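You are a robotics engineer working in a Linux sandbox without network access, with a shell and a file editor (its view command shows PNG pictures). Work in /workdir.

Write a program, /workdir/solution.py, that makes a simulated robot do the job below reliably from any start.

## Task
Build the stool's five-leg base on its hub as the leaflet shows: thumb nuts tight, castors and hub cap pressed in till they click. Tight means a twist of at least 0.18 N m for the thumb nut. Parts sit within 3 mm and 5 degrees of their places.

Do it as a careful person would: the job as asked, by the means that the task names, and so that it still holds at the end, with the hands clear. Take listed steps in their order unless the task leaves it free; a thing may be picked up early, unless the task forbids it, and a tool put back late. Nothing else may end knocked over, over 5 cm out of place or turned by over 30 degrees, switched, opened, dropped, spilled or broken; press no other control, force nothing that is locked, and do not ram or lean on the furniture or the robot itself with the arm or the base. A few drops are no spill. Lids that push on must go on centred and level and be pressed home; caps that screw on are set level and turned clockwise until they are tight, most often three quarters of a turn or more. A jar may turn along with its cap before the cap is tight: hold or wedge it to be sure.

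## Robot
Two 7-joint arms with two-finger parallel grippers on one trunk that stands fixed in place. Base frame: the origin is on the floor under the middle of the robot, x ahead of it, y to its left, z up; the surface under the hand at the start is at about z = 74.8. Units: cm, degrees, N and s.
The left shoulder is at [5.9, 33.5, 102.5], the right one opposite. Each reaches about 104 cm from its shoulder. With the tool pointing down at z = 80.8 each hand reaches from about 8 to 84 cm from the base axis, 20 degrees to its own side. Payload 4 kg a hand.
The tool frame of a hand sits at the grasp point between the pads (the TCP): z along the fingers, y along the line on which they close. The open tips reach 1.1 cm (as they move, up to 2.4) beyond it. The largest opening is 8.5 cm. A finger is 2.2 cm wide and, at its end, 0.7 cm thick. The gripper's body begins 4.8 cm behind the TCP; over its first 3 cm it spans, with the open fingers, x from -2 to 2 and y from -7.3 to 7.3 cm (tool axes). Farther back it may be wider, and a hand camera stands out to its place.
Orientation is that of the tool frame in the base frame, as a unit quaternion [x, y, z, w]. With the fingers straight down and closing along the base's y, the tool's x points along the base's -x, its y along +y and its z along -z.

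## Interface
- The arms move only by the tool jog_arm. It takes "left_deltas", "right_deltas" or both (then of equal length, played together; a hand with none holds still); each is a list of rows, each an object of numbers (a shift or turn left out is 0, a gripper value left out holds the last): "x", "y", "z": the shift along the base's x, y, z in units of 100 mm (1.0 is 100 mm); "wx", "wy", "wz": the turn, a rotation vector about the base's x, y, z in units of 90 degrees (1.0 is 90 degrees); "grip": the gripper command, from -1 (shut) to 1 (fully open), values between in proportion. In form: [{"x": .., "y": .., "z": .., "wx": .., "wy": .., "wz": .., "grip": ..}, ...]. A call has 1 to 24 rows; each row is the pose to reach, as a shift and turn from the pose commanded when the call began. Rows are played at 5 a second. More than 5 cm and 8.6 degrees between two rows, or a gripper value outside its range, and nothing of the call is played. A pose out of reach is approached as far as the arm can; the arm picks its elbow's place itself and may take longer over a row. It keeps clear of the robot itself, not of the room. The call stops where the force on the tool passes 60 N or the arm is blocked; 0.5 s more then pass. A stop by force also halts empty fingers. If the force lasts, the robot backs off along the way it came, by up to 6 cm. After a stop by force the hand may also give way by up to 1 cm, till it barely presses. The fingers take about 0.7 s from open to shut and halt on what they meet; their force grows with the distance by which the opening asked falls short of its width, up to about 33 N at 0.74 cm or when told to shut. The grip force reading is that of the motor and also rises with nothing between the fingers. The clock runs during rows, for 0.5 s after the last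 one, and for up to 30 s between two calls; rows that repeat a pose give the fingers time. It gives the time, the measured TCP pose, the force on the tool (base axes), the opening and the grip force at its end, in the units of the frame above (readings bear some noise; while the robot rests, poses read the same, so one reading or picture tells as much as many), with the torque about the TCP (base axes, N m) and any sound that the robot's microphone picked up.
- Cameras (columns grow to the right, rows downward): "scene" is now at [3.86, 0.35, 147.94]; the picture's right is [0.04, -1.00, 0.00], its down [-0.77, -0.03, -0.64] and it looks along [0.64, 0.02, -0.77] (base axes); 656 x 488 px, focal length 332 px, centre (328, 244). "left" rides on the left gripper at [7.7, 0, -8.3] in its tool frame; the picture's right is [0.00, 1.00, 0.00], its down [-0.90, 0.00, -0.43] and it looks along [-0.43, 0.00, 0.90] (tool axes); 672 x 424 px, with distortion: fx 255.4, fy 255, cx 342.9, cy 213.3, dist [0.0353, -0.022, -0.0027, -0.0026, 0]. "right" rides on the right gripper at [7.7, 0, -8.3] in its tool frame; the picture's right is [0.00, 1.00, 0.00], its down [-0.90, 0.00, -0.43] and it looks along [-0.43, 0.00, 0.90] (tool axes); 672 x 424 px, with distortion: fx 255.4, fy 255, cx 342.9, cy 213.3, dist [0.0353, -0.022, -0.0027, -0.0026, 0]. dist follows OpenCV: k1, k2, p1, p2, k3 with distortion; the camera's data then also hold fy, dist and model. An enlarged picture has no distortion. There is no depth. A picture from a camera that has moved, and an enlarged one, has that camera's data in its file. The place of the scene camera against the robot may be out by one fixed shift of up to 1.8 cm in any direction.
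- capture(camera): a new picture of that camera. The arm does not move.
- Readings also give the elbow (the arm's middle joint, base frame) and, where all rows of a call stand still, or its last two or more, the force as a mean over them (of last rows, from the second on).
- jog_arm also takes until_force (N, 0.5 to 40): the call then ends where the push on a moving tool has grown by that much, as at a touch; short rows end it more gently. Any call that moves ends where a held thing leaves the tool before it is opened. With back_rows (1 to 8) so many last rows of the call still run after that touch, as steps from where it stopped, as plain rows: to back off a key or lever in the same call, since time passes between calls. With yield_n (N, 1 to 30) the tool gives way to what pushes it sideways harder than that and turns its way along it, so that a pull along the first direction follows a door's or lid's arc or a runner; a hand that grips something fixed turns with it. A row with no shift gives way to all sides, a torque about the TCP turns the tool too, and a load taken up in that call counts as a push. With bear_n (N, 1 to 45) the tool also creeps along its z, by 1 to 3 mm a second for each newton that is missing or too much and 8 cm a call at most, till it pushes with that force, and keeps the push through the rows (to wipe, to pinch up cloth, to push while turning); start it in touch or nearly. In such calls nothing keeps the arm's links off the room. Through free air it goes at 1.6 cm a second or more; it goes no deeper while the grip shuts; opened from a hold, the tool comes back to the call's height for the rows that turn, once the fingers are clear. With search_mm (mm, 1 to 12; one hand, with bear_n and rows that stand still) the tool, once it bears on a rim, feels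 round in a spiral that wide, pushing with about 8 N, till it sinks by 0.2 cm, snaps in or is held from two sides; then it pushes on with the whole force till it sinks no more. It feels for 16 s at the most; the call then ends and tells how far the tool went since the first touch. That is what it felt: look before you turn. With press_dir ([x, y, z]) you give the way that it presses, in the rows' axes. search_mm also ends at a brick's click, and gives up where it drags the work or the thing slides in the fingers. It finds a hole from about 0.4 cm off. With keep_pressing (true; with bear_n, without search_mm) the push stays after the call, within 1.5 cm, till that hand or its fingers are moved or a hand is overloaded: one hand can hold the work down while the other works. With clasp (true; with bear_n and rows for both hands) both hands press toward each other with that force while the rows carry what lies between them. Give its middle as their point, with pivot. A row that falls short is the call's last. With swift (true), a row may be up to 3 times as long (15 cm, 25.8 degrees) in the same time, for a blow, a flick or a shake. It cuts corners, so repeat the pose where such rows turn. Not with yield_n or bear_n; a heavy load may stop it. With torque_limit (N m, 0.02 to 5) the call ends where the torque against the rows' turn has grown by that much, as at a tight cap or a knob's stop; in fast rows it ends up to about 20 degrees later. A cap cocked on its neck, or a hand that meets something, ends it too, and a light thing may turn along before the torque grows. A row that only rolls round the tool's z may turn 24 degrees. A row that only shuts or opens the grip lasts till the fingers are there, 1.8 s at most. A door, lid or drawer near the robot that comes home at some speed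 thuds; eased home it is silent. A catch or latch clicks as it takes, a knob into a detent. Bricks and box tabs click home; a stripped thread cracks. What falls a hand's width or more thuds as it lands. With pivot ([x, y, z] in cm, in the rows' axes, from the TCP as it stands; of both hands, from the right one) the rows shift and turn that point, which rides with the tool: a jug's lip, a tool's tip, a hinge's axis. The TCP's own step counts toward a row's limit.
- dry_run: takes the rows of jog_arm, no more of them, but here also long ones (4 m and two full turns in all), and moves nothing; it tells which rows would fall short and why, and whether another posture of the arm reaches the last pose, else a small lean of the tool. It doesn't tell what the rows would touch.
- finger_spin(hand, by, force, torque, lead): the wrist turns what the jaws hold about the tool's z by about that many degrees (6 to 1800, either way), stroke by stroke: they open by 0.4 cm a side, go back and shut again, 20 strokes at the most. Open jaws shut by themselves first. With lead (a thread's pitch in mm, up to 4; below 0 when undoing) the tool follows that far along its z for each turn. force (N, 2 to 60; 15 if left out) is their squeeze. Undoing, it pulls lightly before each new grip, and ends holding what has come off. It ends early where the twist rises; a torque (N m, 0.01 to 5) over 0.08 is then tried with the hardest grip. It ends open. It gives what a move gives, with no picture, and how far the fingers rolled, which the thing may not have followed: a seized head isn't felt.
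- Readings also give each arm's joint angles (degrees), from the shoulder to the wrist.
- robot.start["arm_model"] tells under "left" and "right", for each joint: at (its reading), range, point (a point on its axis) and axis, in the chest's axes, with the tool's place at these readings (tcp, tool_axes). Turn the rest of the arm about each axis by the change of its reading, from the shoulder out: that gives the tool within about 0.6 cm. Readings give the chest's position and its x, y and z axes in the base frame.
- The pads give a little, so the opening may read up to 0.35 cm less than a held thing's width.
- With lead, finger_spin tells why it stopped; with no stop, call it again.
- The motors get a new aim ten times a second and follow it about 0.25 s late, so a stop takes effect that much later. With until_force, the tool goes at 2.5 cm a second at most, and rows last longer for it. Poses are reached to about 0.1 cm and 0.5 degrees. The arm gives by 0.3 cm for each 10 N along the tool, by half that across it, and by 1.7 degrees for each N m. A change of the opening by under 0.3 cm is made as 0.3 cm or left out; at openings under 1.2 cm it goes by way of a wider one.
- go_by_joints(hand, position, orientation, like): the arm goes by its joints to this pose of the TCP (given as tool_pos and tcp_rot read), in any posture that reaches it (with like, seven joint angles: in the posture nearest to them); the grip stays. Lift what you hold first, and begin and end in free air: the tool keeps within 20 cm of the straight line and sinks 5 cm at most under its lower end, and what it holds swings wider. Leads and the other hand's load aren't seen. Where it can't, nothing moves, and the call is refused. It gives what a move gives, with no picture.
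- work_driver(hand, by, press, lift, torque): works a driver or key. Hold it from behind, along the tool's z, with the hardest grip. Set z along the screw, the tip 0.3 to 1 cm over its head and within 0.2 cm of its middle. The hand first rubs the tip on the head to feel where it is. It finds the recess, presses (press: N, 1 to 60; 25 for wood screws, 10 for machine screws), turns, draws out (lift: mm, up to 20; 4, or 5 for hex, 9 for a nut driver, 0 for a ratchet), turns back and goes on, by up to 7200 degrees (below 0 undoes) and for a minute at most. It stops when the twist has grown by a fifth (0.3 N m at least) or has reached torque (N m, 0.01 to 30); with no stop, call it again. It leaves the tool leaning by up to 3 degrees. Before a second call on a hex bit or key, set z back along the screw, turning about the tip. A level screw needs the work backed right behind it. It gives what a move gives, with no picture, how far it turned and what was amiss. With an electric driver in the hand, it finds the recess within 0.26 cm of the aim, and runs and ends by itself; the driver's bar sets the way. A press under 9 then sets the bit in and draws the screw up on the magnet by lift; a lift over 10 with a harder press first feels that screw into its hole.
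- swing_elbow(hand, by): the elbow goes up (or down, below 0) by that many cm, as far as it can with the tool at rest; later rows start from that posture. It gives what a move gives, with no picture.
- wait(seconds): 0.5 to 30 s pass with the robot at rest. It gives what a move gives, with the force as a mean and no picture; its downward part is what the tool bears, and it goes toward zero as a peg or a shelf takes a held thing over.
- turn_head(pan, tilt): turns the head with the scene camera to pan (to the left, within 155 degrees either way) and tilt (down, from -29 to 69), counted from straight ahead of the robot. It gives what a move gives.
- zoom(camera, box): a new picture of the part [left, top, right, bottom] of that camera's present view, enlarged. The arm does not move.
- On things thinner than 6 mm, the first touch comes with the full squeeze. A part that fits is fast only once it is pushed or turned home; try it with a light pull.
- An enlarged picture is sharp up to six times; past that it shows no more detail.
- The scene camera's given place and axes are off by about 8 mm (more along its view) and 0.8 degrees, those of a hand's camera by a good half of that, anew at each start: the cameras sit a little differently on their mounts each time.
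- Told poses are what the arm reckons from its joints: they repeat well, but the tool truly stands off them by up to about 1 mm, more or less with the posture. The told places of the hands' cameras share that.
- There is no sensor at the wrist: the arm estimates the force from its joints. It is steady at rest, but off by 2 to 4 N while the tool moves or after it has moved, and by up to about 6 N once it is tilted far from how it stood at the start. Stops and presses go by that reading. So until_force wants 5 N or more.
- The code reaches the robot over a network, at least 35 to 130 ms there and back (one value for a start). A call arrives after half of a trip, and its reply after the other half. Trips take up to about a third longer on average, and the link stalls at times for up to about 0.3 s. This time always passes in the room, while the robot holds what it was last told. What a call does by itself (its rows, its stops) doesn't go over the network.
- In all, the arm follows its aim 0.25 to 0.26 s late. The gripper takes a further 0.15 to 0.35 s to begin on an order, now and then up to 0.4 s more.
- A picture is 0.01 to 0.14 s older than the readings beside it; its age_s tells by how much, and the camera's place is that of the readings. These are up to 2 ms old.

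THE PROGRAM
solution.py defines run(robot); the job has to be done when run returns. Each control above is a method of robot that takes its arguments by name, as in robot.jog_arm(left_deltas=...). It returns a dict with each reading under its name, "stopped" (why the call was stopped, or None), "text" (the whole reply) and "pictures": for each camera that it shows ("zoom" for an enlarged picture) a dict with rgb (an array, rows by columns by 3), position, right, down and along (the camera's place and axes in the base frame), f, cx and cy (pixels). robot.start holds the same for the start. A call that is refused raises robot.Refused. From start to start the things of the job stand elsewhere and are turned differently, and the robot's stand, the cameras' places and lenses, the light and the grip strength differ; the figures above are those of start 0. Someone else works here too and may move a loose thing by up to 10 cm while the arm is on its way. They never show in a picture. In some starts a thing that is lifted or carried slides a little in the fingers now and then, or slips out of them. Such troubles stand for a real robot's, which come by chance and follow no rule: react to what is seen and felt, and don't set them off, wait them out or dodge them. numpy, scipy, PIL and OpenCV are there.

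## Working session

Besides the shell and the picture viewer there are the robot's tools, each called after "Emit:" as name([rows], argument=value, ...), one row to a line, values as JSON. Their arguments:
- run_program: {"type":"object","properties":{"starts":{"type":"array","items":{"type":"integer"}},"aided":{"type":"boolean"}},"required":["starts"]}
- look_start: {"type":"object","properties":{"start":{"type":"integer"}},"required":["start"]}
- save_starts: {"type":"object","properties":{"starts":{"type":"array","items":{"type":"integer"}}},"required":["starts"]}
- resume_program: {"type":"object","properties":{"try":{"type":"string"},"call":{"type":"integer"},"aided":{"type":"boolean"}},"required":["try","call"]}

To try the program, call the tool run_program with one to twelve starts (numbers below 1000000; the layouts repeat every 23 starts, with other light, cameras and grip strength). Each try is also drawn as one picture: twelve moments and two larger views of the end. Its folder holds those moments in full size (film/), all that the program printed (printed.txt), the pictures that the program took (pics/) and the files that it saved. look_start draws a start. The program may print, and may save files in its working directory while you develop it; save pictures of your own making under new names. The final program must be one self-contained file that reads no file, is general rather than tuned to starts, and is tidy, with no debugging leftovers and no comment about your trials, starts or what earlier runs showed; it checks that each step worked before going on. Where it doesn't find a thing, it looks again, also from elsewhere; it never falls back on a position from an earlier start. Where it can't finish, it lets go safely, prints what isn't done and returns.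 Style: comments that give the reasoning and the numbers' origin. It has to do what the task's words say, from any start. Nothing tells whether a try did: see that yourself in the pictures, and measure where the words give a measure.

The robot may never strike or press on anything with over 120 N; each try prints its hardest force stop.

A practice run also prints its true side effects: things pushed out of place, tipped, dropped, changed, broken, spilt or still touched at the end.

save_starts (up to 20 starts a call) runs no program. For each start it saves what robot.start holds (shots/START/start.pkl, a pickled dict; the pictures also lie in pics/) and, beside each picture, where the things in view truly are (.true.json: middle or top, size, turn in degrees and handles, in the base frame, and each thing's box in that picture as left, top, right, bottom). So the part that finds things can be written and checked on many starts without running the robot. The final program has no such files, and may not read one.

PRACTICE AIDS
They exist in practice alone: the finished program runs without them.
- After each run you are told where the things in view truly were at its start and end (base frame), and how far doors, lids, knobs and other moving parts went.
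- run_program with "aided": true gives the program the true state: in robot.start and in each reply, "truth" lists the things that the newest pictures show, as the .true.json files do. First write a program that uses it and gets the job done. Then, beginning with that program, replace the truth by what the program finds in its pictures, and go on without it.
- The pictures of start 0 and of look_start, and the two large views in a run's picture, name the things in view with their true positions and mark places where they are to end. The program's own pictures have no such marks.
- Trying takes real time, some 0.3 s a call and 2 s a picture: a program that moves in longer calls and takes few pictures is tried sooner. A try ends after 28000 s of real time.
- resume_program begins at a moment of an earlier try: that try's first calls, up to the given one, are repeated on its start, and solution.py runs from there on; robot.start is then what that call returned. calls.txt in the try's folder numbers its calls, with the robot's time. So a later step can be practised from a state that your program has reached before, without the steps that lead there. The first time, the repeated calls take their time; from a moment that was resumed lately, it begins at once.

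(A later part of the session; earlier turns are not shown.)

```bash
cd /workdir; cat dev/p60_planner.py
```

```text
# ----------------------------------------------------------------------------------------------
# Planning: which part to take, with which hand and grip, and where to put it
# ----------------------------------------------------------------------------------------------

Grips = collections.namedtuple("Grips", "holds picks widths costs")
Spot = collections.namedtuple("Spot", "pose base")  # base: the fixed thing that takes the part there, or None
Move = collections.namedtuple("Move", "cost thing arm hold pick width spare spot")

ALL_ROUND = np.arange(0.0, 360, 15)


def grips(centre, closing, approach, width, bites, pitches=(0,), cost=0.0, askew=0, aside=0):
    """Grips that close along one line through a part: the tool's pose in the part's frame, when it holds and when it picks.

    A bite is how far the fingertips reach past that line; the first is the best. The tool is pitched about
    the line, and the pads may stand aside of it. Askew, the tool is also rolled when it picks, and the closing
    pads turn the part square.
    """
    frame = pose(centre, np.column_stack([np.cross(closing, approach), closing, approach]))
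    for (rank, bite), pitch, flip in itertools.product(enumerate(bites), pitches, (0, 180)):
        at, back = frame @ turn(EY, pitch), shift(aside, 0, bite - fingertip(width)) @ turn(EZ, flip)
        yield at @ back, at @ turn(EX, askew) @ back, width, cost + 0.4 * rank


def is_clear_of(kind, hold, width):
    """Whether nothing of a part but what they grip is in the fingers' way, with 0.15 cm to spare."""
    x, y, z = carried(inverse(hold), kind.shape.edge_points).T
    return np.abs(y[(np.abs(x) < 1.25) & (z < fingertip(width) + 0.15)]).max() < width / 2 + 0.1


def leg_grips():
    for x, cost in ((4.5, 0.0), (6.3, 0.15), (8.2, 0.4), (3.2, 0.5), (10.0, 0.8)):
        width = 3.2 - 0.09 * max(0, x - 2.7)
        yield from grips((x, 0, 1.2), EY, -EZ, width, (0.7, 0.35, 0), (0, 15, -15, 30, -30, 45, -45), cost)
        # These are for legs that lie almost out of reach, on their backs or on their sides.
        for askew in (12, -12, 22, -22):
            yield from grips((x, 0, 1.2), EY, -EZ, width, (0.1, -0.3), (0, 15, -15, 30, -30), cost + 2 + abs(askew) / 12, askew)
        yield from grips((x, 0, 1.2), EY, EZ, width, (0, 0.6), (0, 20, -20), cost)
        for side in (EY, -EY):
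            yield from grips((x, 0, 1.2), EZ, side, LEG_HEIGHT, (-0.2, 0.6), (0, 20, -20), cost)


def ring_grips():
    """By the outside of the collar, with the fingertips just over the plate."""
    for closing in turn(EZ, np.arange(0.0, 180, 12))[:, :3, 0]:
        yield from grips((0, 0, 0.8), closing, -EZ, 5.72, (0.33,))
        yield from grips((0, 0, 0.8), closing, -EZ, 5.72, (0.15,), (10, -10), 1.5)


def from_all_round(options):
    """Grips on a round part are given from its +x side, and serve to pick it from any side."""
    return ((hold, spin @ pick, *rest) for hold, pick, *rest in options for spin in turn(EZ, ALL_ROUND))


def rim_grips(height, width, bites, low_height):
    """Across the widest part of a nut or the cap.

    When it lies upside down, only the pads' corners can get at it from the side; low_height is for those.
    """
    yield from grips((0, 0, height), EY, -EZ, width, bites, ALL_ROUND[:13])
    yield from grips((0, 0, low_height), EY, EZ, width, (0.25,), (-30, -45, -60), 0.5, aside=-0.75)


def nut_grips():
    # By the knob. The fingertips have to stay over the hub's tube when the nut is home.
    yield from rim_grips(1.85, 2.6, (0.53, 0.25), 1.7)
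    # With the pads a little aside, when it stands against something.
    yield from grips((0, 0, 1.85), EY, -EZ, 2.6, (0.53,), (0, 15, -15), 1.5, aside=0.55)
    # By the sleeve, when it is upside down.
    by_sleeve = grips((0, 0, 0.5), EY, EZ, 1.36, (0.5, 0.2, -0.1), (0, -15, -30, -45, -60), 0.5)
    yield from (grip for grip in by_sleeve if is_clear_of(NUT, grip[0], 1.36))
    # From end to end, or with the pads' edges, when it lies on its side in a tight place.
    yield from grips((0, 0, 1.2), EZ, -EX, 2.4, (0.4,), (0, 15, -15), 2)
    for aside in (0.9, -0.9):
        yield from grips((0, 0, 1.85), EY, -EX, 2.6, (0.4,), (0, 20, -20, -40), 2, aside=aside)


def castor_grips():
    # Across the wheels' faces: the grip for pressing it in.
    yield from grips((-0.3, 0, 0), EY, -EZ, 4.4, (1.2, 0.6), ALL_ROUND)
    # From the neck to the end of the hood: pitched by 45 degrees, this stands a lying castor up.
    yield from grips((-0.12, 0, -0.45), EX, -EZ, 4.8, (1.3, 0.7), ALL_ROUND, 0.2)
    # From the hood to the tread, to get a lying castor out of a tight place. Near the stem only the upper wheel will do.
    for side, angle in itertools.product((EY, -EY), ALL_ROUND[:12]):
        closing = turn(EY, -angle)[:3, 0]
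        # The hood's radius is 2.3 cm and the tread's 2.0; the hood ends 6 degrees short of a half circle on either side.
        far = max(2.0, round(2.3 * np.cos(np.radians(min(angle, 180 - angle) + 6)), 2))
        middle, width = (far - 2.3) / 2 * closing - 1.3 * side, 2.3 + far
        options = grips(middle, closing, side, width, (1.6, 0.7, 0.35, 0), (0, 15, -15, 30, -30), 1.0)
        yield from (grip for grip in options if is_clear_of(CASTOR, grip[0], width))


def cap_grips():
    return rim_grips(1.3, 4.7, (0.3, 0, -0.3), 1.15)


GRIPS = {kind: Grips(*map(np.array, zip(*family)))
         for kind, family in ((LEG, leg_grips()), (RING, ring_grips()), (NUT, from_all_round(nut_grips())),
                              (CASTOR, castor_grips()), (CAP, from_all_round(cap_grips())))}
# How much wider than the part the fingers open, their margin to the sides, and the cost of having no more room.
FITS = ((2.0, 0.6, 0.0), (1.3, 0.4, 0.7), (0.8, 0.2, 1.8), (0.6, 0, 4.0))
LETTING_GO = 0.9  # the fingers open by this much to let go
STEEPEST = 66  # beyond this lean the gripper's body comes too near the table
# A part is turned over in stages, and only let go where it lies still, so that it doesn't roll away.
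# These are the directions in the part that are up at each stage, the last stage first.
STAGES = {LEG: [[EZ]], RING: [[EZ]], NUT: [[EZ], [EX]], CAP: [[EZ], [EX]], CASTOR: [[EY, -EY], [ON_ITS_HOOD, EX]]}
# The rarer ways of lying still: a nut on its rim, or on its rim and its sleeve; the cap on its rim; a castor
# on its neck, or on its treads with its neck or its hood as a prop.
ODD_RESTS = {NUT: [EX, (0.906, 0, 0.423)], CAP: [EX], CASTOR: [EX, (0.79, 0, -0.613), (-0.83, 0, -0.558)]}


def spun(kind, spots):
    """The spots with every turn about the part's axis that makes no difference to it."""
    turns = FIFTHS if kind is RING else turn(EZ, ALL_ROUND) if kind.round else [np.eye(4)]
    return [Spot(spot.pose @ T, spot.base) for spot in spots for T in turns]


def nearest_rest(thing):
    """The direction in a thing that is up when it lies still much as it lies now."""
    up, rests = thing.pose[2, :3], np.array([*thing.kind.rests, *ODD_RESTS.get(thing.kind, [])])
    return rests[np.argmax(rests @ ((np.hypot(*up[:2]), 0, up[2]) if thing.kind.round else up))]


def is_seat(spot):
    return spot.base is not None and spot.base.kind is not KIT


def distance_to_segments(points, starts, ends):
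    points, starts, spans = points[..., None, :2], starts[:, :2], (ends - starts)[:, :2]
    share = np.clip(np.sum((points - starts) * spans, -1) / np.sum(spans * spans, -1), 0, 1)
    return np.linalg.norm(points - starts - share[..., None] * spans, axis=-1).min(-1)


class Planner:
    def __init__(self, scene, arms):
        self.scene, self.arms = scene, arms
        self.shunned = []  # tool poses at which something has failed
        self.visited = []  # where parts were set down since one was last seated

    def heights(self, *without):
        return Heights(self.scene, [thing for thing in self.scene.things if thing not in without])

    def seats(self, kind):
        """The places for this kind of part in the finished base that are still empty."""
        stand = self.scene.all(STAND)[0]
        studs = stand.pose @ FIFTHS @ shift(STUD_CIRCLE)
        if kind is CASTOR:
            # The leaflet shows the wheels trailing outward. Before the legs are in, their seats stand for them.
            legs = [leg for leg in self.scene.all(LEG) if leg.fixed]
            legs = legs if len(legs) == LEG.count else [Thing(LEG, T) for T in studs]
            spots = [Spot(leg.pose @ shift(LEG_LENGTH + STEM_OFFSET, 0, LEG_HEIGHT + STEM_COLLAR), leg) for leg in legs]
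        else:
            poses = {LEG: studs, RING: [stand.pose @ shift(z=LEG_HEIGHT)], NUT: studs @ shift(z=LEG_HEIGHT + RING_PLATE),
                     CAP: [stand.pose @ shift(z=TUBE_TOP - CAP_PLUG)]}[kind]
            spots = [Spot(T, stand) for T in poses]
        seated = [thing.pose[:3, 3] for thing in self.scene.all(kind) if thing.fixed]
        return [spot for spot in spots if all(np.linalg.norm(at - spot.pose[:3, 3]) > 2.5 for at in seated)]

    def seat_of(self, thing):
        """The empty seat that a loose part is at, or None."""
        return next((seat for seat in spun(thing.kind, self.seats(thing.kind)) if are_near(seat.pose, thing.pose, 1.2, 20)), None)

    def holes(self):
        """The poses of a castor that stands in the kit's rail."""
        return [Spot(kit.pose @ hole @ turn(EZ, yaw) @ shift(STEM_OFFSET, 0, STEM_COLLAR), kit)
                for kit in self.scene.all(KIT) for hole in RAIL_HOLES for yaw in ALL_ROUND]

    def hole_of(self, thing):
        """The spot in the rail that a thing stands in, or None."""
        for kit in self.scene.all(KIT) if thing.kind is CASTOR else []:
            collar = carried(thing.pose, (-STEM_OFFSET, 0, -STEM_COLLAR))
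            if thing.pose[2, 2] > 0.95 and np.linalg.norm((kit.pose @ RAIL_HOLES)[:, :3, 3] - collar, axis=1).min() < 1:
                return Spot(thing.pose, kit)
        return None

    def in_the_way(self, points, margin=0):
        """Whether points lie where the legs, or castors in the rail, would leave no room for the fingers."""
        stand = self.scene.all(STAND)[0].pose
        tips = carried(stand @ FIFTHS, (STUD_CIRCLE + LEG_LENGTH, 0, 0))
        near = distance_to_segments(points, np.tile(stand[:3, 3], (5, 1)), tips) < 6.5 + margin
        for kit in self.scene.all(KIT):
            holes = (kit.pose @ RAIL_HOLES)[:, :3, 3]
            near = near | (distance_to_segments(points, holes[:1], holes[-1:]) < 5.5 + margin)
        return near

    def clearings(self, thing, heights):
        """Level, free places for a thing, spread out, and those nearest to the hub first."""
        radius = thing.kind.shape.radius
        points = square(56, 2.5).reshape(-1, 3) + self.scene.middle * (1, 1, 0)
        # An upright hand reaches 72 cm from its shoulder; what lies farther out is hard to take again.
        near = np.min([np.linalg.norm((points - arm.shoulder)[:, :2], axis=1) for arm in self.arms], 0) < 74
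        points = points[near & (self.scene.within_table(points) > radius + 3) & ~self.in_the_way(points, 1)]
        flat, room = round(radius, 1), round(radius + 2.5, 1)
        points[:, 2] = heights.rise(points, flat)
        # The kit's pins are low enough for the fingers to stay over them.
        points = points[(heights.rise(points, -flat) > -0.05) & (heights.rise(points, room) < 0.9) & (points[:, 2] < heights.table_height + 1)]
        hub = self.scene.all(STAND)[0].pose[:3, 3]
        chosen = []
        for point in sorted(points, key=lambda p: np.linalg.norm(p - hub) + 0.5 * np.linalg.norm(p - thing.centre)):
            if all(np.linalg.norm(point - other) > 7 for other in chosen):
                chosen.append(point)
        return chosen

    def lying(self, kind, ups, places, lift=0):
        """Spots for a kind of part to lie with one of these directions in it pointing up, turned any way, at these places."""
        spots = []
        for attitude in (swing(up, EZ) for up in ups):
            middle, low = carried(attitude, kind.shape.middle), carried(attitude, kind.shape.corners)[:, 2].min()
            base = turn(EZ, np.arange(0.0, 360, 30)) @ shift(-middle[0], -middle[1], lift - low) @ attitude
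            spots += [Spot(T, None) for place in places for T in pose(place) @ base]
        return spots

    def effort(self, arm, T, room=1.0):
        """The cost of working at tool poses T, with the hand also backing off along its fingers, and rising."""
        cost = np.where(lean_of(T) < STEEPEST, (lean_of(T) / 40) ** 2, np.inf)
        for poses, weight in ((T, 1.0), (T @ shift(z=-HOVER * room), 0.3), (shift(z=6 * room) @ T, 0.3)):
            open_ = np.isfinite(cost)
            cost[open_] += weight * arm.strain(poses[open_])
        failures = sum(are_near(T, failed, 3, 20) for owner, failed in self.shunned if owner is arm)
        return cost + np.where(failures < 3, 4 * failures, np.inf)

    def picks(self, arm, kind, T, heights):
        """The numbers of the grips by which an arm can take a part at T, their costs, and the fingers' spare opening."""
        family = GRIPS[kind]
        at = T @ family.picks
        # A camera that hangs low sees the part from the side, which tells its place badly.
        cost = family.costs + self.effort(arm, at) + 0.8 * np.maximum(0, -at[:, 2, 0])
        spare = np.zeros(len(cost))
        for width in np.unique(family.widths):
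            left = np.flatnonzero(np.isfinite(cost) & (family.widths == width))
            for extra, margin, price in FITS:
                if len(left):
                    poses = np.stack([at[left], at[left] @ shift(z=-HOVER / 2), at[left] @ shift(z=-HOVER)])
                    clear = headroom(heights, poses, width, width + extra, margin).min(0) > 0.12
                    cost[left[clear]] += price
                    spare[left[clear]] = extra
                    left = left[~clear]
        index = np.flatnonzero(spare)
        return index, cost[index], spare[index]

    def deliveries(self, arm, kind, index, spots):
        """The cost of setting a part down, for each of these grips and each spot."""
        family = GRIPS[kind]
        poses = np.array([spot.pose for spot in spots]) @ family.holds[index, None]
        lean = lean_of(poses)
        # In a seat, a nut is turned about the tool's axis, and a push fit wants a straight push.
        seating = np.where(lean > {NUT: 1, CAP: 1, CASTOR: 32}.get(kind, STEEPEST), np.inf, lean / 30)
        if kind is NUT:
            seating[np.linalg.norm(family.holds[index, :2, 3], axis=1) > 0.01] = np.inf
        if kind is CASTOR:
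            # It is pressed in by its wheels, and best with the camera on the side of its stem.
            seating += np.where(family.widths[index] == 4.4, 0.8 * (family.holds[index, 0, 0] > 0), np.inf)[:, None]
        seats = np.array([is_seat(spot) for spot in spots])
        cost, effort = np.where(seats, seating, 0), np.full(lean.shape, np.inf)
        effort[np.isfinite(cost)] = self.effort(arm, poses[np.isfinite(cost)])
        # A seat can't be chosen, so at the edge of the reach less room for backing off has to do.
        far = seats & np.isfinite(cost) & np.isinf(effort)
        effort[far] = 3 + self.effort(arm, poses[far], 0.35)
        return cost + effort

    def crowding(self, spots, heights):
        """The cost of setting a part down where it hems in another, or where one was put before to no avail."""
        others = [thing.centre for thing in heights.loose.things if thing.kind is not RING and not self.hole_of(thing)]
        places = np.array([spot.pose[:3, 3] for spot in spots])
        distances = np.linalg.norm((places[:, None] - np.reshape(others + self.visited, (-1, 3)))[..., :2], axis=-1)
        return np.where([is_seat(spot) for spot in spots], 0, 0.8 * np.maximum(0, 8 - distances).sum(1))

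    def moves(self, thing, spots, heights, now=True):
        """The ways to take a thing to one of the spots in one go, the cheapest first.

        If that isn't for now, what stands at the spots is left out of account.
        """
        kind, family = thing.kind, GRIPS[thing.kind]
        body = kind.shape.edge_points[::4]
        if now and spots:
            # A part may touch what is fixed at its spot, but nothing loose.
            rises = heights.loose.rise(carried(np.array([spot.pose for spot in spots]), body), 0.4).max(1)
            spots = [spot for spot, rise in zip(spots, rises) if rise < 0 or not spot.base]
        if not spots:
            return
        covered = heights.loose.rise(carried(thing.pose, body), -0.2).max() > 0.5
        distance = np.linalg.norm(np.array([spot.pose[:3, 3] for spot in spots]) - thing.centre, axis=1)
        spot_costs = 0.01 * distance + now * self.crowding(spots, heights)
        options = []
        for arm in self.arms:
            index, cost, spare = self.picks(arm, kind, thing.pose, heights)
            cost += 3 * covered + 0.8 * arm.is_at(arm.parking, 1, 5)
            # Keep to a plan that the hand is already poised for.
            cost -= 1.5 * is_poised(arm, thing.pose @ family.picks[index])
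            total = cost[:, None] + self.deliveries(arm, kind, index, spots) + spot_costs
            # Where there are many spots, the few best grips for each will do.
            best = np.argsort(total, 0)[:3 + 1000 // len(spots)]
            options += [(total[g, s], arm, index[g], spare[g], s) for (_, s), g in np.ndenumerate(best) if np.isfinite(total[g, s])]
        for cost, arm, g, spare, s in sorted(options, key=lambda option: option[0]):
            if not now or room_to_let_go(heights, spots[s].pose @ family.holds[g], family.widths[g]):
                yield Move(cost, thing, arm, family.holds[g], thing.pose @ family.picks[g], family.widths[g], spare, spots[s])

    def direct(self, thing, spots, *without):
        return next(self.moves(thing, spots, self.heights(thing, *without)), None)

    def by_way_of(self, thing, stops, spots, now):
        """The move to one of the stops that is best when the move on to one of the spots is counted too."""
        heights, best, tried = self.heights(thing), None, set()
        for move in self.moves(thing, stops, heights):
            if best and (len(tried) >= 25 or move.cost > best.cost):
                break
            # However a round thing is turned at a stop, it goes on from there in the same way.
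            stop = move.spot.pose[:3, 3 if thing.kind.round else slice(4)].round(2).tobytes()
            if stop not in tried:
                tried.add(stop)
                onward = next(self.moves(Thing(thing.kind, move.spot.pose), spots, heights, now), None)
                if onward:
                    best = cheapest([best, move._replace(cost=move.cost + onward.cost)])
        return best

    def stage(self, thing, now, away_from=()):
        """A move that brings a thing nearer to being seated: to the rail, to a free place, or more upright."""
        def is_away(place):
            return all(np.linalg.norm((place - other.centre)[:2]) > 8 for other in away_from)

        kind, spots = thing.kind, spun(thing.kind, self.seats(thing.kind))
        if kind is CASTOR:
            holes = self.holes()
            move, spots = self.by_way_of(thing, [hole for hole in holes if is_away(hole.pose[:3, 3])], spots, now), holes
            if move:
                return move
        places = list(filter(is_away, self.clearings(thing, self.heights(thing))))
        # If it can't be turned at all where it is, it first goes to a more open place as it lies.
        as_it_lies = [nearest_rest(thing)]
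        for count, ups in enumerate(STAGES[kind] + [as_it_lies], kind is CASTOR):
            if kind is LEG and ups is as_it_lies:
                return self.tip_over(thing, places)
            for some in (places[:14], places[14:]):
                move = self.by_way_of(thing, self.lying(kind, ups, some), spots, now)
                if move:
                    return move._replace(cost=move.cost + 3 * count)
            spots = spots + self.lying(kind, ups, places[::3])
        return None

    def tip_over(self, leg, places):
        """A leg can't be rolled by a quarter turn in the fingers, so it is let go just past its balance and falls on."""
        tilt = angle_between(leg.pose[:3, 2], EZ)
        # Its section of 3.2 by 2.4 cm balances at 53 degrees from flat. The lower finger needs room under it.
        for angle, lift in ((30, 0), (42, 0.2), (118, 0.8)):
            ups = carried(turn(EX, np.array([angle, -angle])), EZ)
            move = tilt > angle + 15 and self.direct(leg, self.lying(LEG, ups, places, lift))
            if move:
                return move._replace(cost=move.cost + 8)
        return None

    def unblock(self, things, spots):
        """A move that takes away a loose thing which keeps one of the things from being taken, or from its spot."""
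        for thing in things:
            places = np.array([thing.centre] + [spot.pose[:3, 3] for spot in spots])
            distance = {other: np.linalg.norm(places - other.centre, axis=1).min() for other in self.scene.loose() if other is not thing}
            for other in sorted(distance, key=distance.get)[:3]:
                if distance[other] < 15 and ((spots and self.direct(thing, spots, other)) or self.hems_in(other, thing)):
                    move = self.stage(other, False, (other, thing))
                    if move:
                        return move
        return None

    def hems_in(self, other, thing):
        """Whether there are far more ways to take a thing once the other is gone."""
        counts = [sum(len(self.picks(arm, thing.kind, thing.pose, heights)[0]) for arm in self.arms)
                  for heights in (self.heights(thing), self.heights(thing, other))]
        return counts[1] > 2 * counts[0]

    def next_move(self, kind):
        """The next move toward seating one more part of this kind, or None if there is none."""
        # Things are cleared away while the legs don't yet hem them in; the small ones first, before the rail fills.
        clutter = [thing for thing in self.scene.loose() if thing.kind in PARTS[PARTS.index(kind) + 1:]
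                   and thing.kind is not RING and self.in_the_way(thing.centre) and not self.hole_of(thing)]
        things, spots = self.scene.loose(kind), spun(kind, self.seats(kind))
        return (cheapest(self.stage(thing, False) for thing in clutter if thing.kind is not CASTOR)
                or cheapest(self.stage(thing, False) for thing in clutter if thing.kind is CASTOR)
                or cheapest(self.direct(thing, spots) for thing in things)
                or cheapest(self.stage(thing, True) for thing in things)
                or self.unblock(clutter, []) or self.unblock(things, spots))


def cheapest(moves):
    return min(filter(None, moves), key=lambda move: move.cost, default=None)


def is_poised(arm, picks):
    """Whether the hand hovers before these poses, near enough to go straight to them."""
    return are_near(picks @ shift(z=-HOVER), arm.tool, 2.5, 18)


def room_to_let_go(heights, T, width):
    poses = np.stack([T, T @ shift(z=-HOVER / 2), T @ shift(z=-HOVER)])
    return headroom(heights, poses, width, width + LETTING_GO, 0.2).min() > 0
```

```bash
cd /workdir; sed -n 1,250p dev/p70_job.py
```

```text
# ----------------------------------------------------------------------------------------------
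# The job
# ----------------------------------------------------------------------------------------------

# How far above its place a part first meets its counterpart, and how far above it a light push leaves it:
# a nut on the first thread, a castor or the cap on its catch.
ENTRY = {LEG: STUD_TOP, RING: TUBE_TOP - LEG_HEIGHT, NUT: STUD_TOP - LEG_HEIGHT - RING_PLATE, CASTOR: STEM_LENGTH, CAP: CAP_PLUG}
SHORT_OF_HOME = {LEG: 0.3, RING: 0.3, NUT: 0.74, CASTOR: 0.55, CAP: 0.45}
PUSHES = {CASTOR: (24, 30), CAP: (15, 22, 30)}  # N; the task says that push fits take up to 30
TWIST = 0.26  # N m: the task's 0.18, and a margin for the error of the wrist's reading


def felt_hold(tool, hold, goal):
    """How a castor sits in the fingers, if its stem has gone part way into its hole and jammed there.

    Whatever the hand had to go aside for that is put down to a turn about the line between the pads.
    """
    believed = carried(tool @ inverse(hold), STEM_MIDDLE)
    miss = carried(goal, STEM_MIDDLE) - believed
    if not 0 < -miss[2] < STEM_LENGTH - 0.5:
        return hold
    way = np.cross(tool[:3, 1], believed - tool[:3, 3])[:2]
    return hold @ turn(EY, -np.degrees(miss[:2] @ way / (way @ way)))


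class Job:
    def __init__(self, robot):
        bearing = float(robot.start["head pan, tilt"][0])  # the head starts out looking at the work
        self.link, self.scene, self.head = Link(robot), Scene(bearing), Camera("scene")
        self.arms = [Arm(self.link, "left", bearing), Arm(self.link, "right", bearing)]
        self.planner = Planner(self.scene, self.arms)
        self.last_look = None
        self.studied = []  # places that were studied since the last move
        self.sought = None  # what was missing when the robot last looked everywhere

    def use(self, arm):
        """Only one arm is over the table at a time, and it starts afresh if it has wound itself up."""
        for other in self.arms:
            if other is not arm or other.is_wound_up:
                other.park(self.planner.heights())

    def arm_for(self, point):
        return min(self.planner.arms, key=lambda arm: np.linalg.norm(point - arm.shoulder))

    # Looking round

    def head_picture(self):
        def boxes(picture):
            picture.set_balance(self.scene)
            self.scene.find_table(picture)
            picture.set_balance(self.scene)
            corners = picture.pixels(picture.slopes(np.column_stack([self.scene.table, [self.scene.table_height] * 4])))
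            low, high = np.maximum(corners.min(0), 0), np.minimum(corners.max(0), picture.tiles[0][1].shape[1::-1])
            size = (high - low) / (3, 2)
            return [(low + size * k - 4, low + size * (k + np.ones(2)) + 4) for k in np.ndindex(3, 2)]

        self.use(None)
        return self.link.picture(self.head, boxes)

    def read_table(self, picture):
        self.scene.search(picture, FIXTURES, self.scene.middle, 70)
        picture.set_balance(self.scene)
        self.scene.refresh(picture, self.scene.middle, 65)

    def view(self, arm, point, distance, radius, side=None):
        """A picture of a point, from as nearly this side of it as is easy, or None if it can't be seen."""
        self.use(arm)
        heights = self.planner.heights()
        poses, cost = arm.viewpoints(point, distance, heights)
        if not len(poses):
            return None
        ways = unit(carried(poses, HAND_CAMERA) - point)
        if side is not None:
            hidden = heights.rise(point + np.arange(5.0, distance)[:, None, None] * ways).max(0) > 0
            cost += angle_between(ways, side) / 12 + 3 * hidden
        arm.travel(poses[np.argmin(cost)], heights)
        return arm.look(self.scene, point, radius)

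    def look_everywhere(self):
        """With the head, and then with the hands from close by for as long as a part is missing."""
        self.read_table(self.head_picture())
        hub = self.scene.all(STAND)[0].pose[:3, 3]
        points = carried(pose(hub) @ turn(EZ, self.scene.facing), square(7, 19).reshape(-1, 3))
        points = points[self.scene.within_table(points) > 0]
        for point in sorted(points, key=lambda p: (self.arm_for(p).side, np.linalg.norm(p - hub))):
            if self.scene.missing(PARTS):
                picture = self.view(self.arm_for(point), point, 28, 15)
                if picture:
                    self.scene.refresh(picture, point, 13)
        self.sought = len(self.scene.things)

    def calibrate(self, arm, first):
        """Finds where the hand's camera truly sits, from views of the hub with the hand turned and leaning every way."""
        scene, stand, heights = self.scene, self.scene.all(STAND)[0], self.planner.heights()
        hub, views = stand.pose[:3, 3], []
        for distance in (29, 22, 29, 22, 29, 22):
            poses, cost = arm.viewpoints(hub, distance, heights)
            if views:
                cost -= np.min([angle_between(poses[:, :3, 0], T[:3, 0]) / 60 + angle_between(poses[:, :3, 2], T[:3, 2]) / 25
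                                for T in views], 0)
            views += [poses[np.argmin(cost)]] if len(poses) else []
        self.use(arm)
        pictures = []
        for T in sorted(views, key=lambda T: arm.posture(T).roll):
            try:
                arm.travel(T, heights)
            except Setback:
                pass  # a view from nearby serves as well
            pictures.append(arm.look(scene, hub, 9))
        if first:
            # The head's camera may be 3 cm out. From here on everything is reckoned as this arm sees it.
            self.move_scene(fit(scene, pictures, stand, stand.pose, leeway(2, (0, 0, 2)), (4, 4, 3, 2, 1.5), count=200) @ inverse(stand.pose))
            for picture in pictures:
                picture.set_balance(scene)
        T = fit(scene, pictures, stand, stand.pose, leeway(1, (0, 0, 1)) if first else leeway(0.2, 0),
                (2, 2, 1.5, 1, 0.7, 0.5, 0.3, 0.2, 0.15, 0.1, 0.1), leeway(0.7, 0.7), 500)
        shown, length = np.sum([edge_evidence(scene, picture, stand, T) for picture in pictures], 0)
        if shown < 0.35 * length:
            arm.camera.mount = np.eye(4)
            raise Setback(f"the {arm.name} camera's pictures of the hub don't agree")
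        if first:
            self.move_scene(T @ inverse(stand.pose))
        else:
            arm.offset += (stand.pose - T)[:3, 3]

    def move_scene(self, T):
        for thing in self.scene.things:
            thing.pose = T @ thing.pose
        self.scene.table = carried(T, np.column_stack([self.scene.table, np.zeros(4)]))[:, :2]
        self.scene.table_height += T[2, 3]

    def get_ready(self, pan):
        scene = self.scene
        scene.things.clear()
        self.head.mount = np.eye(4)
        self.link.call("turn_head", pan=float(pan), tilt=50)
        picture = self.head_picture()
        self.read_table(picture)
        if not scene.all(STAND):
            raise Setback("the hub isn't to be seen")
        stand = scene.all(STAND)[0]
        seen_at = stand.pose
        # An arm that can't get a look at the hub takes no part. The nearer arm goes first.
        hub, heights = stand.pose[:3, 3], self.planner.heights()
        arms = [arm for arm in self.arms if len(arm.viewpoints(hub, 29, heights)[0]) > 5]
        if not arms:
            raise Setback("the hub is out of reach")
        self.planner.arms = sorted(arms, key=lambda arm: np.linalg.norm(hub - arm.shoulder))
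        for arm in self.planner.arms:
            self.calibrate(arm, arm is self.planner.arms[0])
        # With the hub known, the head's camera can be set right too, and its picture read again.
        self.head.mount = inverse(picture.told) @ stand.pose @ inverse(seen_at) @ picture.told
        fit(scene, [picture], stand, stand.pose, leeway(0, 0), (1, 0.7, 0.5, 0.3, 0.2), leeway(1, 0.7), 500)
        scene.things[:] = [stand]
        scene.find_table(picture)
        self.read_table(picture)
        for kit in scene.all(KIT):
            picture = self.view(self.arm_for(kit.centre), kit.pose[:3, 3] + RAIL_TOP * EZ, 27, 17)
            if picture:
                kit.pose = fit(scene, [picture], kit, kit.pose, leeway((1, 1, 0), (0, 0, 1)), (1, 0.7, 0.4, 0.25, 0.15), count=600)

    # Moving a part

    def inspect(self, move):
        """Brings the hand to hover before a part and looks at it from there, since it may have been moved."""
        arm, thing = move.arm, move.thing
        self.use(arm)
        if not self.is_feasible(move):
            return
        if abs(arm.opening - move.width - move.spare) > 0.3:
            arm.grip(move.width + move.spare)
        if not self.attempt(arm.travel, move.pick @ shift(z=-HOVER), self.planner.heights()):
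            self.planner.shunned.append((arm, move.pick))
            return
        self.last_look = arm.look(self.scene, thing.centre, thing.kind.shape.radius + 2)
        self.scene.refresh(self.last_look, thing.centre, 13)
        found = self.found_again(thing)
        if found and found.known:
            found.seen_in = self.last_look  # it may be hidden from here, but nothing speaks against it
        if found and not self.is_confirmed(found):
            if self.was_studied(found):
                self.planner.shunned.append((arm, move.pick))
            self.study(arm, found)

    def found_again(self, thing):
        """The loose thing that stands for this one after a new look, or None."""
        distances = {other: np.linalg.norm(other.centre - thing.centre) for other in self.scene.loose(thing.kind)}
        return min((other for other in distances if distances[other] < 12), key=distances.get, default=None)

    def study(self, arm, thing):
        """Looks at a part from above and from both ends of its y axis, which for a castor is its axle."""
        self.studied.append(thing.centre)
        thing.known, radius = False, thing.kind.shape.radius + 2
        pictures = [self.view(arm, thing.centre, 21, radius, EZ)]
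        if pictures[0]:
            self.scene.refresh(pictures[0], thing.centre, 13)
            thing = self.found_again(thing)
        if not (pictures[0] and thing):
            return
        for side in carried(turn(EZ, heading(thing.pose[:3, 1])) @ turn(EY, [55.0, -55]), EZ):
            try:
                pictures.append(self.view(arm, thing.centre, 21, radius, side))
            except Setback:
                pass  # the other views have to do
        pictures = [picture for picture in pictures if picture and self.scene.in_view(picture, thing) > 0.3]
        if pictures:
            self.scene.cross_check(pictures, thing)

    def was_studied(self, thing):
        return any(np.linalg.norm(place - thing.centre) < 3 for place in self.studied)

    def is_feasible(self, move):
        goal = move.spot.pose @ move.hold
        move.arm.raise_elbow(15)
        if move.arm.can_follow([move.pick, goal], self.planner.heights(move.thing)):
            return True
        reaches = move.arm.can_follow([move.pick], self.planner.heights(move.thing))
        self.planner.shunned += 2 * [(move.arm, goal if reaches else move.pick)]
        return False

    def is_confirmed(self, thing):
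        # Only a castor that lies on a wheel's face or stands in the rail is sure to be read rightly from one side.
        plain = thing.kind is not CASTOR or abs(thing.pose[2, 1]) > 0.7 or self.planner.hole_of(thing)
        return self.last_look is not None and thing.seen_in is self.last_look and (thing.known or (plain and thing.trust > SURE))

    def reach_for(self, move):
        """Puts the open fingers round a part, and tells whether it lies between them as planned."""
        arm, thing = move.arm, move.thing
        if abs(arm.opening - move.width - move.spare) > 0.15:
            arm.grip(move.width + move.spare)
        arm.move(move.pick @ shift(z=-HOVER + 0.5))
        # The force reading wanders while the arm moves, so one stop doesn't prove an obstacle.
        if not (arm.move(move.pick, 0.35, until_force=8) or arm.move(move.pick, 0.2, until_force=7)):
            return False
        if not arm.is_at(move.pick, 0.04, 0.3):
            arm.move(move.pick)
        # Somebody may have moved it even now.
        picture = arm.look(self.scene, thing.centre, thing.kind.shape.radius + 1)
        return self.scene.in_view(picture, thing) < 0.3 or self.sits_at(picture, thing, thing.pose, 0.6, 12)

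    def take(self, move):
        """Grips a part and tells whether that worked; if not, the hand is back where it hovered."""
        arm = move.arm
        if self.reach_for(move):
            arm.grip(0)
            if abs(arm.opening - move.width) < 0.3:
                return True
            arm.grip(move.width + move.spare)
```

```bash
cd /workdir; sed -n 251,480p dev/p70_job.py; cat dev/z_log.py
```

```text
        arm.move(move.pick @ shift(z=-HOVER))
        return False

    def lift(self, arm, height):
        """Pulls lightly on what the hand holds, and tells whether it came along."""
        target = shift(z=height) @ arm.tool
        return arm.move(target, 0.3, until_force=11) or (arm.move(target, 0.2, until_force=7))

    def sight_in(self, arm, thing, hold, spot):
        """From one picture over the spot: how the part sits in the fingers now, and where exactly it has to go."""
        kind, tool = thing.kind, arm.tool
        thing.pose = tool @ inverse(hold)
        picture = arm.look(self.scene, (thing.centre + spot.pose[:3, 3]) / 2, kind.shape.radius + 2.5)
        # The pads fix the part along their line. It can slide between them, most easily downward, and turn about that line.
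        # A castor's turn can't be told from the wheels' side, where its stem is hidden.
        told = not (kind is CASTOR and hold[0, 0] > 0.7)
        T = fit(self.scene, [picture], thing, thing.pose, leeway((0.08, 0.04, 0.15), (0.7, 1.5 * told, 2), tool, tool),
                (0.3, 0.2, 0.12, 0.08))
        slid = fit(self.scene, [picture], thing, thing.pose, leeway((0.4, 0.05, 0.7), (3, 10 * told, 5), tool, tool),
                   (1, 1, 0.7, 0.4, 0.2, 0.12, 0.08))
        shares = [np.divide(*edge_evidence(self.scene, picture, thing, option)) for option in (T, slid)]
        if max(shares) < 0.3:
            raise Setback(f"the {kind.name} doesn't sit in the fingers as it should")
        thing.pose = slid if shares[1] > shares[0] + 0.08 else T
        goal = spot.pose
        if spot.base:
            # The arm's own reckoning is up to a millimetre out, and differently so in each posture.
            base = spot.base
            seen = fit(self.scene, [picture.cropped()], base, base.pose, leeway((0.12, 0.12, 0.03), (0, 0, 0.15)), (0.3, 0.2, 0.12, 0.08), count=1200)
            goal = seen @ inverse(base.pose) @ goal
        if kind.round and kind is not RING:
            goal = goal @ turn(EZ, step_of(inverse(goal) @ thing.pose)[5])
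        return inverse(thing.pose) @ tool, goal

    def lower(self, arm, kind, hold, goal, spot):
        """Sets a part down lightly, and tells whether it has gone as deep as it should."""
        def gap():
            return (arm.tool @ inverse(hold) - goal)[2, 3]

        arm.move_exactly(shift(z=(ENTRY[kind] if spot.base else 0) + 0.5) @ goal @ hold)
        arm.move(shift(z=-0.3) @ goal @ hold, 0.17, until_force=6)
        if spot.base and gap() > SHORT_OF_HOME[kind]:
            arm.push(8, search_mm=3)
        # A castor that meets nothing on its way down has gone by the side of its hole.
        return not spot.base or (-0.18 if kind is CASTOR else -0.5) < gap() < SHORT_OF_HOME[kind]

    def press_home(self, arm, kind):
        """Presses a castor or the cap till it clicks, and tells whether it did."""
        for force in PUSHES[kind]:
            if not self.link.has_clicked():
                arm.push(force)
        return self.link.has_clicked()

    def drive_home(self, arm, kind, spot):
        if is_seat(spot) and kind in PUSHES:
            arm.push(PUSHES[kind][-1])

    def tighten(self, arm):
        """Spins a nut down, and tells whether it became tight."""
        arm.gripping = False  # the spin ends with the fingers open
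        # The nut has six turns to go, and a call makes two or more.
        for _ in range(5):
            reply = self.link.call("finger_spin", hand=arm.name, by=1800, lead=1.0, torque=TWIST, force=15)
            if "torque" in (reply["stopped"] or ""):
                return True
        return False

    def let_go(self, arm, width):
        if arm.opening < width + LETTING_GO - 0.3:
            arm.grip(width + LETTING_GO)
        arm.move(arm.tool @ shift(z=-HOVER), 0.8)

    def deliver(self, move, spot):
        arm, thing, hold, kind = move.arm, move.thing, move.hold, move.thing.kind
        heights, above = self.planner.heights(thing), shift(z=(ENTRY[kind] if spot.base else 0) + 1.2)
        arm.travel(above @ spot.pose @ hold, heights, carried(inverse(hold), kind.shape.edge_points[::5]))
        for _ in range(3):
            hold, goal = self.sight_in(arm, thing, hold, spot)
            self.link.sounds.clear()
            if self.lower(arm, kind, hold, goal, spot) and (not is_seat(spot) or kind not in PUSHES or self.press_home(arm, kind)):
                break
            height = (above @ goal @ hold - arm.tool)[2, 3]
            if kind is CASTOR:
                hold = felt_hold(arm.tool, hold, goal)
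            if not self.lift(arm, height):
                self.drive_home(arm, kind, spot)  # it has caught after all
                break
        else:
            raise Setback(f"the {kind.name} doesn't go in")
        self.leave(move, spot, goal, 0.3, 5)

    def leave(self, move, spot, goal, length, degrees):
        """Tightens a nut, lets go of the part, and looks whether it sits within so many cm and degrees of its goal."""
        arm, thing = move.arm, move.thing
        fast = is_seat(spot) and (thing.kind is not NUT or self.tighten(arm))
        self.let_go(arm, move.width)
        thing.pose, thing.trust = goal, SURE
        self.last_look = picture = arm.look(self.scene, thing.centre, thing.kind.shape.radius + 2.5)
        if fast and self.sits_at(picture, thing, goal, length, degrees):
            thing.pose, thing.fixed = spot.pose, True
            self.planner.visited.clear()
        else:
            self.planner.visited.append(thing.centre)
        self.scene.refresh(picture, thing.centre, 13)

    def sits_at(self, picture, thing, goal, length, degrees):
        """Whether the picture shows a part within so many cm and degrees of a pose."""
        T = fit(self.scene, [picture], thing, goal, leeway((0.2, 0.2, 0.3), 3), (0.6, 0.4, 0.25, 0.15, 0.1))
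        share = np.divide(*edge_evidence(self.scene, picture, thing, T))
        away = np.linalg.norm(carried(T - goal, thing.kind.shape.middle))
        return share > 0.35 and away < length and turned_apart(thing.kind, T, goal) < degrees

    def transfer(self, move):
        arm, thing, planner = move.arm, move.thing, self.planner
        origin = planner.hole_of(thing) or Spot(move.pick @ inverse(move.hold), None)
        if not self.is_feasible(move):
            return
        self.last_look, self.studied = None, []
        if not self.take(move):
            planner.shunned.append((arm, move.pick))
            return
        thing.trust, thing.known = 0, False
        if not self.lift(arm, 1.5):
            self.leave_stuck(move)
            return
        try:
            self.deliver(move, move.spot)
        except Setback as setback:
            if not arm.holds_something:
                raise
            print(f"{setback}; it goes back to be taken anew")
            planner.shunned.append((arm, move.spot.pose @ move.hold))
            self.deliver(move, origin)
            self.study(arm, thing)

    def leave_stuck(self, move):
        """A part that doesn't come along is either wedged, or has caught in its seat and is now driven fully home."""
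        arm, thing = move.arm, move.thing
        spot = self.planner.seat_of(thing) or Spot(thing.pose, None)
        arm.move(move.pick)
        self.planner.shunned.append((arm, move.pick))
        self.drive_home(arm, thing.kind, spot)
        self.leave(move, spot, spot.pose, 0.6, 10)

    def let_go_safely(self):
        """Any hand that still holds a part sets it down where it is; then the hands rise."""
        for arm in self.arms:
            if not arm.is_at(arm.parking, 1, 5):
                if arm.holds_something:
                    arm.move(shift(z=self.scene.table_height - arm.tool[2, 3]) @ arm.tool, 0.3, until_force=6)
                    arm.grip(arm.opening + LETTING_GO)
                arm.move(shift(z=max(0, self.scene.table_height + 14 - arm.tool[2, 3])) @ arm.tool)

    # The whole

    def unfinished(self):
        """The kinds of part that aren't all in place yet, in the leaflet's order."""
        return [kind for kind in PARTS if sum(thing.fixed for thing in self.scene.all(kind)) < kind.count]

    def review(self):
        """Looks at the base from above, and takes any part that is no longer in its seat for loose."""
        hub = self.scene.all(STAND)[0].pose[:3, 3]
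        picture = self.view(self.arm_for(hub), hub, 36, 22, EZ)
        if not picture:
            return
        # The ring's shiny plate shows too few edges from here; the nuts couldn't sit rightly without it.
        for thing in [thing for thing in self.scene.things if thing.fixed and thing.kind in (LEG, NUT, CASTOR, CAP)]:
            if self.scene.in_view(picture, thing) > 0.5 and not self.sits_at(picture, thing, thing.pose, 0.5, 10):
                print(f"a {thing.kind.name} is no longer in its seat")
                thing.fixed, thing.trust = False, 0
        self.scene.refresh(picture, hub, 22)

    def step(self):
        if self.scene.missing(PARTS) and len(self.scene.things) != self.sought:
            self.look_everywhere()
        kind = self.unfinished()[0]
        move = self.planner.next_move(kind)
        if move is None:
            # A part may only seem to be beyond help because its pose was misread.
            for thing in self.scene.loose():
                if (thing.kind is kind or self.planner.in_the_way(thing.centre)) and not (thing.known or self.was_studied(thing)):
                    return self.study(self.arm_for(thing.centre), thing)
            self.planner.shunned.clear()
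            raise Setback(f"there is no way to go on with the {kind.name}")
        if not (self.is_confirmed(move.thing) and is_poised(move.arm, move.pick)):
            return self.inspect(move)
        self.transfer(move)
        if kind not in self.unfinished():
            self.review()

    def attempt(self, action, *arguments):
        """Does something, and tells whether it went without a setback."""
        try:
            action(*arguments)
        except Setback as setback:
            print(setback)
            return False
        return True

    def build(self):
        if not any(self.attempt(self.get_ready, pan) for pan in self.scene.bearing + np.array([0, -15, 15])):
            return
        setbacks = 0
        # A part takes two steps a move and seldom more than three moves; the limit only ends a vain circle.
        for _ in range(300):
            if not self.unfinished() or setbacks > 20:
                break
            if not self.attempt(self.step):
                setbacks += 1
                self.attempt(self.let_go_safely)
                self.attempt(self.look_everywhere)


def run(robot):
    job = Job(robot)
    job.build()
    job.attempt(job.let_go_safely)
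    job.attempt(job.use, None)
    for kind in job.unfinished():
        left = kind.count - sum(thing.fixed for thing in job.scene.all(kind))
        print(f"Not done: {kind.name}, {left} of {kind.count} not in place")
    if not job.unfinished():
        print("The base is built.")


# ======================= development logging (not part of the solution) =======================
import pickle as _pk, time as _tm, traceback as _tb, sys as _sys
np.set_printoptions(precision=2, suppress=True, linewidth=200)
_LOG = open('log.txt', 'w', buffering=1); _CALLS = open('calls.log', 'w', buffering=1)
_D = dict(n=0, job=None, truth=None, t0=_tm.time(), clock=0)
def _log(*a): print('#%d t%.0f' % (_D['n'], _D['clock']), *a, file=_LOG)
_print = print
def print(*a, **k):
    if 'file' not in k: _log('PRINT', *a)
    _print(*a, **k)
def _wrap(cls, name, before=None, after=None):
    f = getattr(cls, name)
    def g(self, *a, **k):
        c = before(self, *a, **k) if before else None
        r = f(self, *a, **k)
        if after: after(self, r, c, *a, **k)
        return r
    setattr(cls, name, g)
def _after_call(self, r, c, control, **k):
    _D['n'] += 1; _D['clock'] = r.get('clock', _D['clock'])
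    if r.get('truth'): _D['truth'] = r['truth']
    h = k.get('hand') or next((x[:-7] for x in k if x.endswith('_deltas')), None)
    opt = {a: b for a, b in k.items() if not a.endswith('_deltas') and a not in ('hand', 'box')}
    rows = k.get(str(h) + '_deltas')
    s = '%d t%.0f %s %s %s %s' % (_D['n'], _D['clock'], control, h or '', len(rows) if rows else '', opt or '')
    if rows and 'grip' in rows[0]: s += ' grip %.1f' % ((rows[0]['grip'] + 1) * 4.25)
    if h and h + '_tool_pos' in r: s += ' p%s F%s T%s w%s q%s' % (r[h + '_tool_pos'], r[h + '_force'], r[h + '_torque'], r[h + '_grip_width'], np.round(r[h + '_joint angles']).astype(int).tolist())
    ex = {a: b for a, b in r.items() if not a.startswith(('left_', 'right_', 'chest', 'head', 'stopped')) and 'allow' not in a and a not in ('text', 'pictures', 'clock', 'truth')}
    print(s, r.get('stopped') or '', ex or '', file=_CALLS)
    if r.get('heard'): _log('   heard', r['heard'])
    if any('short' in a for a in r): _log('   short', [b for a, b in r.items() if 'short' in a][0][-170:])
    if r.get('stopped') and 'until_force' not in k and control != 'finger_spin': _log('   stopped', r['stopped'][:150], {a: b for a, b in ex.items() if 'went' in a})
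    if control == 'finger_spin': _log('   spin', r.get('fingers rolled'), r.get('stopped'))
_wrap(Link, 'call', after=_after_call)
def _state():
    j = _D['job']
    return dict(things=[(t.kind.name, t.pose.copy(), t.fixed, t.trust) for t in j.scene.things], table=j.scene.table, h=j.scene.table_height, bearing=j.scene.bearing)
def _after_pic(self, p, c, camera, boxes, **known):
    tiles = [dict(s, rgb=cv2.imencode('.png', s['rgb'])[1]) for s, _ in p.tiles]
    arm = next((a for a in _D['job'].arms if a.name == camera.name), None)
    p.tag = _D['n']
    _pk.dump(dict(_state(), tiles=tiles, cam=camera.name, mount=camera.mount, offset=known.get('offset', np.zeros(3)).copy(), tool=arm and arm.tool, opening=arm and arm.opening, truth=_D['truth']), open('look%04d.pkl' % _D['n'], 'wb'))
_wrap(Link, 'picture', after=_after_pic)
def _desc(t): return '%s%s/%.0f e%.2f' % (t.kind.name, t.centre.round(1), angle_between(t.pose[:3, 2], EZ), t.trust)
def _mv(m): return '%s %s -> %s%s c%.1f w%.1f+%.1f lean %.0f/%.0f' % (m.arm.name, _desc(m.thing), m.spot.base.kind.name if m.spot.base else 'free', m.spot.pose[:3, 3].round(0), m.cost, m.width, m.spare, lean_of(m.pick), lean_of(m.spot.pose @ m.hold))
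_wrap(Job, '__init__', after=lambda s, r, c, robot: _D.update(job=s))
_wrap(Job, 'inspect', before=lambda s, m: _log('inspect', _mv(m)))
_wrap(Job, 'transfer', before=lambda s, m: _log('TRANSFER', _mv(m)))
_wrap(Job, 'look_everywhere', before=lambda s: _log('look everywhere; missing', [k.name for k in s.scene.missing(PARTS)]))
_wrap(Job, 'take', after=lambda s, r, c, m: None if r and abs(m.arm.opening - m.width) < .2 else _log('   take', r, m.arm.opening))
_wrap(Job, 'calibrate', after=lambda s, r, c, arm, first: _log('calibrated', arm.name, step_of(arm.camera.mount), arm.offset, step_of(s.scene.all(STAND)[0].pose)))
_wrap(Job, 'read_table', after=lambda s, r, c, p: _log('table', len(s.scene.things), [_desc(t) for t in s.scene.things if t.edges < .4 or t.kind in FIXTURES]))
def _tr(kind, T):
    names = {LEG: 'stool leg', RING: 'clamp ring', NUT: 'thumb nut', CASTOR: 'stool castor', CAP: 'hub cap'}
    c = carried(T, {LEG: (6.25, 0, 1.2), CASTOR: (0, 0, -1.4), NUT: (0, 0, 1.2), RING: (0, 0, .6), CAP: (0, 0, .9)}[kind])
    L = [t for t in _D['truth'] or [] if t['name'] == names[kind]]
    if not L: return ''
    t = min(L, key=lambda t: np.linalg.norm(c - t['centre']))
    return 'true%s/%s' % ((np.array(t['centre']) - c).round(2), t['tilt'])
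def _after_sight(s, r, c, arm, thing, hold, spot):
    _log('   in hand', step_of(inverse(r[0]) @ hold), 'goal', (r[1] - spot.pose)[:3, 3], _tr(thing.kind, thing.pose))
_wrap(Job, 'sight_in', after=_after_sight)
_wrap(Job, 'lower', after=lambda s, r, c, arm, kind, hold, goal, spot: _log('   lower', r, step_of(inverse(goal) @ arm.tool @ inverse(hold)), 'F', arm.reading('force')))
def _after_sits(s, r, c, p, thing, goal, length, degrees):
    T = fit(s.scene, [p], thing, goal, leeway((0.2, 0.2, 0.3), 3), (0.6, 0.4, 0.25, 0.15, 0.1))
    _log('   sits' if degrees < 12 else '   between', r, 'e%.2f' % np.divide(*edge_evidence(s.scene, p, thing, T)), carried(T - goal, thing.kind.shape.middle), '%.1f' % turned_apart(thing.kind, T, goal), _tr(thing.kind, goal))
    if r and degrees < 12: _D['idle'] = 0
_wrap(Job, 'lift', after=lambda s, r, c, arm, h: r or _log('   lift stuck', arm.reading('force')))
_wrap(Job, 'sits_at', after=_after_sits)
_wrap(Scene, 'cross_check', after=lambda s, r, c, pics, t: _log('   cross', len(pics), _desc(s.things[-1]), s.things[-1].pose[2, :3], _tr(t.kind, s.things[-1].pose)))
_wrap(Job, 'review', before=lambda s: _log('review'))
_wrap(Job, 'study', before=lambda s, arm, t: _log('   study', _desc(t)))
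class _Abort(Exception): pass
def _before_step(s):
    _D['idle'] = _D.get('idle', -20) + 1
    if _D["idle"] > 45: raise _Abort()
_wrap(Job, 'step', before=_before_step)
def _before_refresh(s, p, c, r): return [(t.kind, t.pose.copy(), t.centre) for t in s.loose()], _tm.process_time()
def _after_refresh(s, r, c, p, centre, radius):
    old, t0 = c; out = []
    for t in s.loose():
        d = [np.linalg.norm(t.centre - x) for k, T, x in old if k is t.kind]
        if (not d or min(d) > .6) and len(old) > 0: out.append('new ' + _desc(t))
    for k, T, x in old:
        if not any(np.linalg.norm(t.centre - x) < .6 for t in s.loose(k)): out.append('gone %s%s' % (k.name, x.round(1)))
    if out or _tm.process_time() - t0 > 8: _log('   refresh %.0fs' % (_tm.process_time() - t0), '; '.join(out))
_wrap(Scene, 'refresh', before=_before_refresh, after=_after_refresh)
_run = run
def run(robot):
    try: _run(robot)
    except _Abort: _log('ABORT')
    except BaseException:
        _log('CRASH', _tb.format_exc()); raise
    finally: _log('end real %.0f s' % (_tm.time() - _D['t0']))
```

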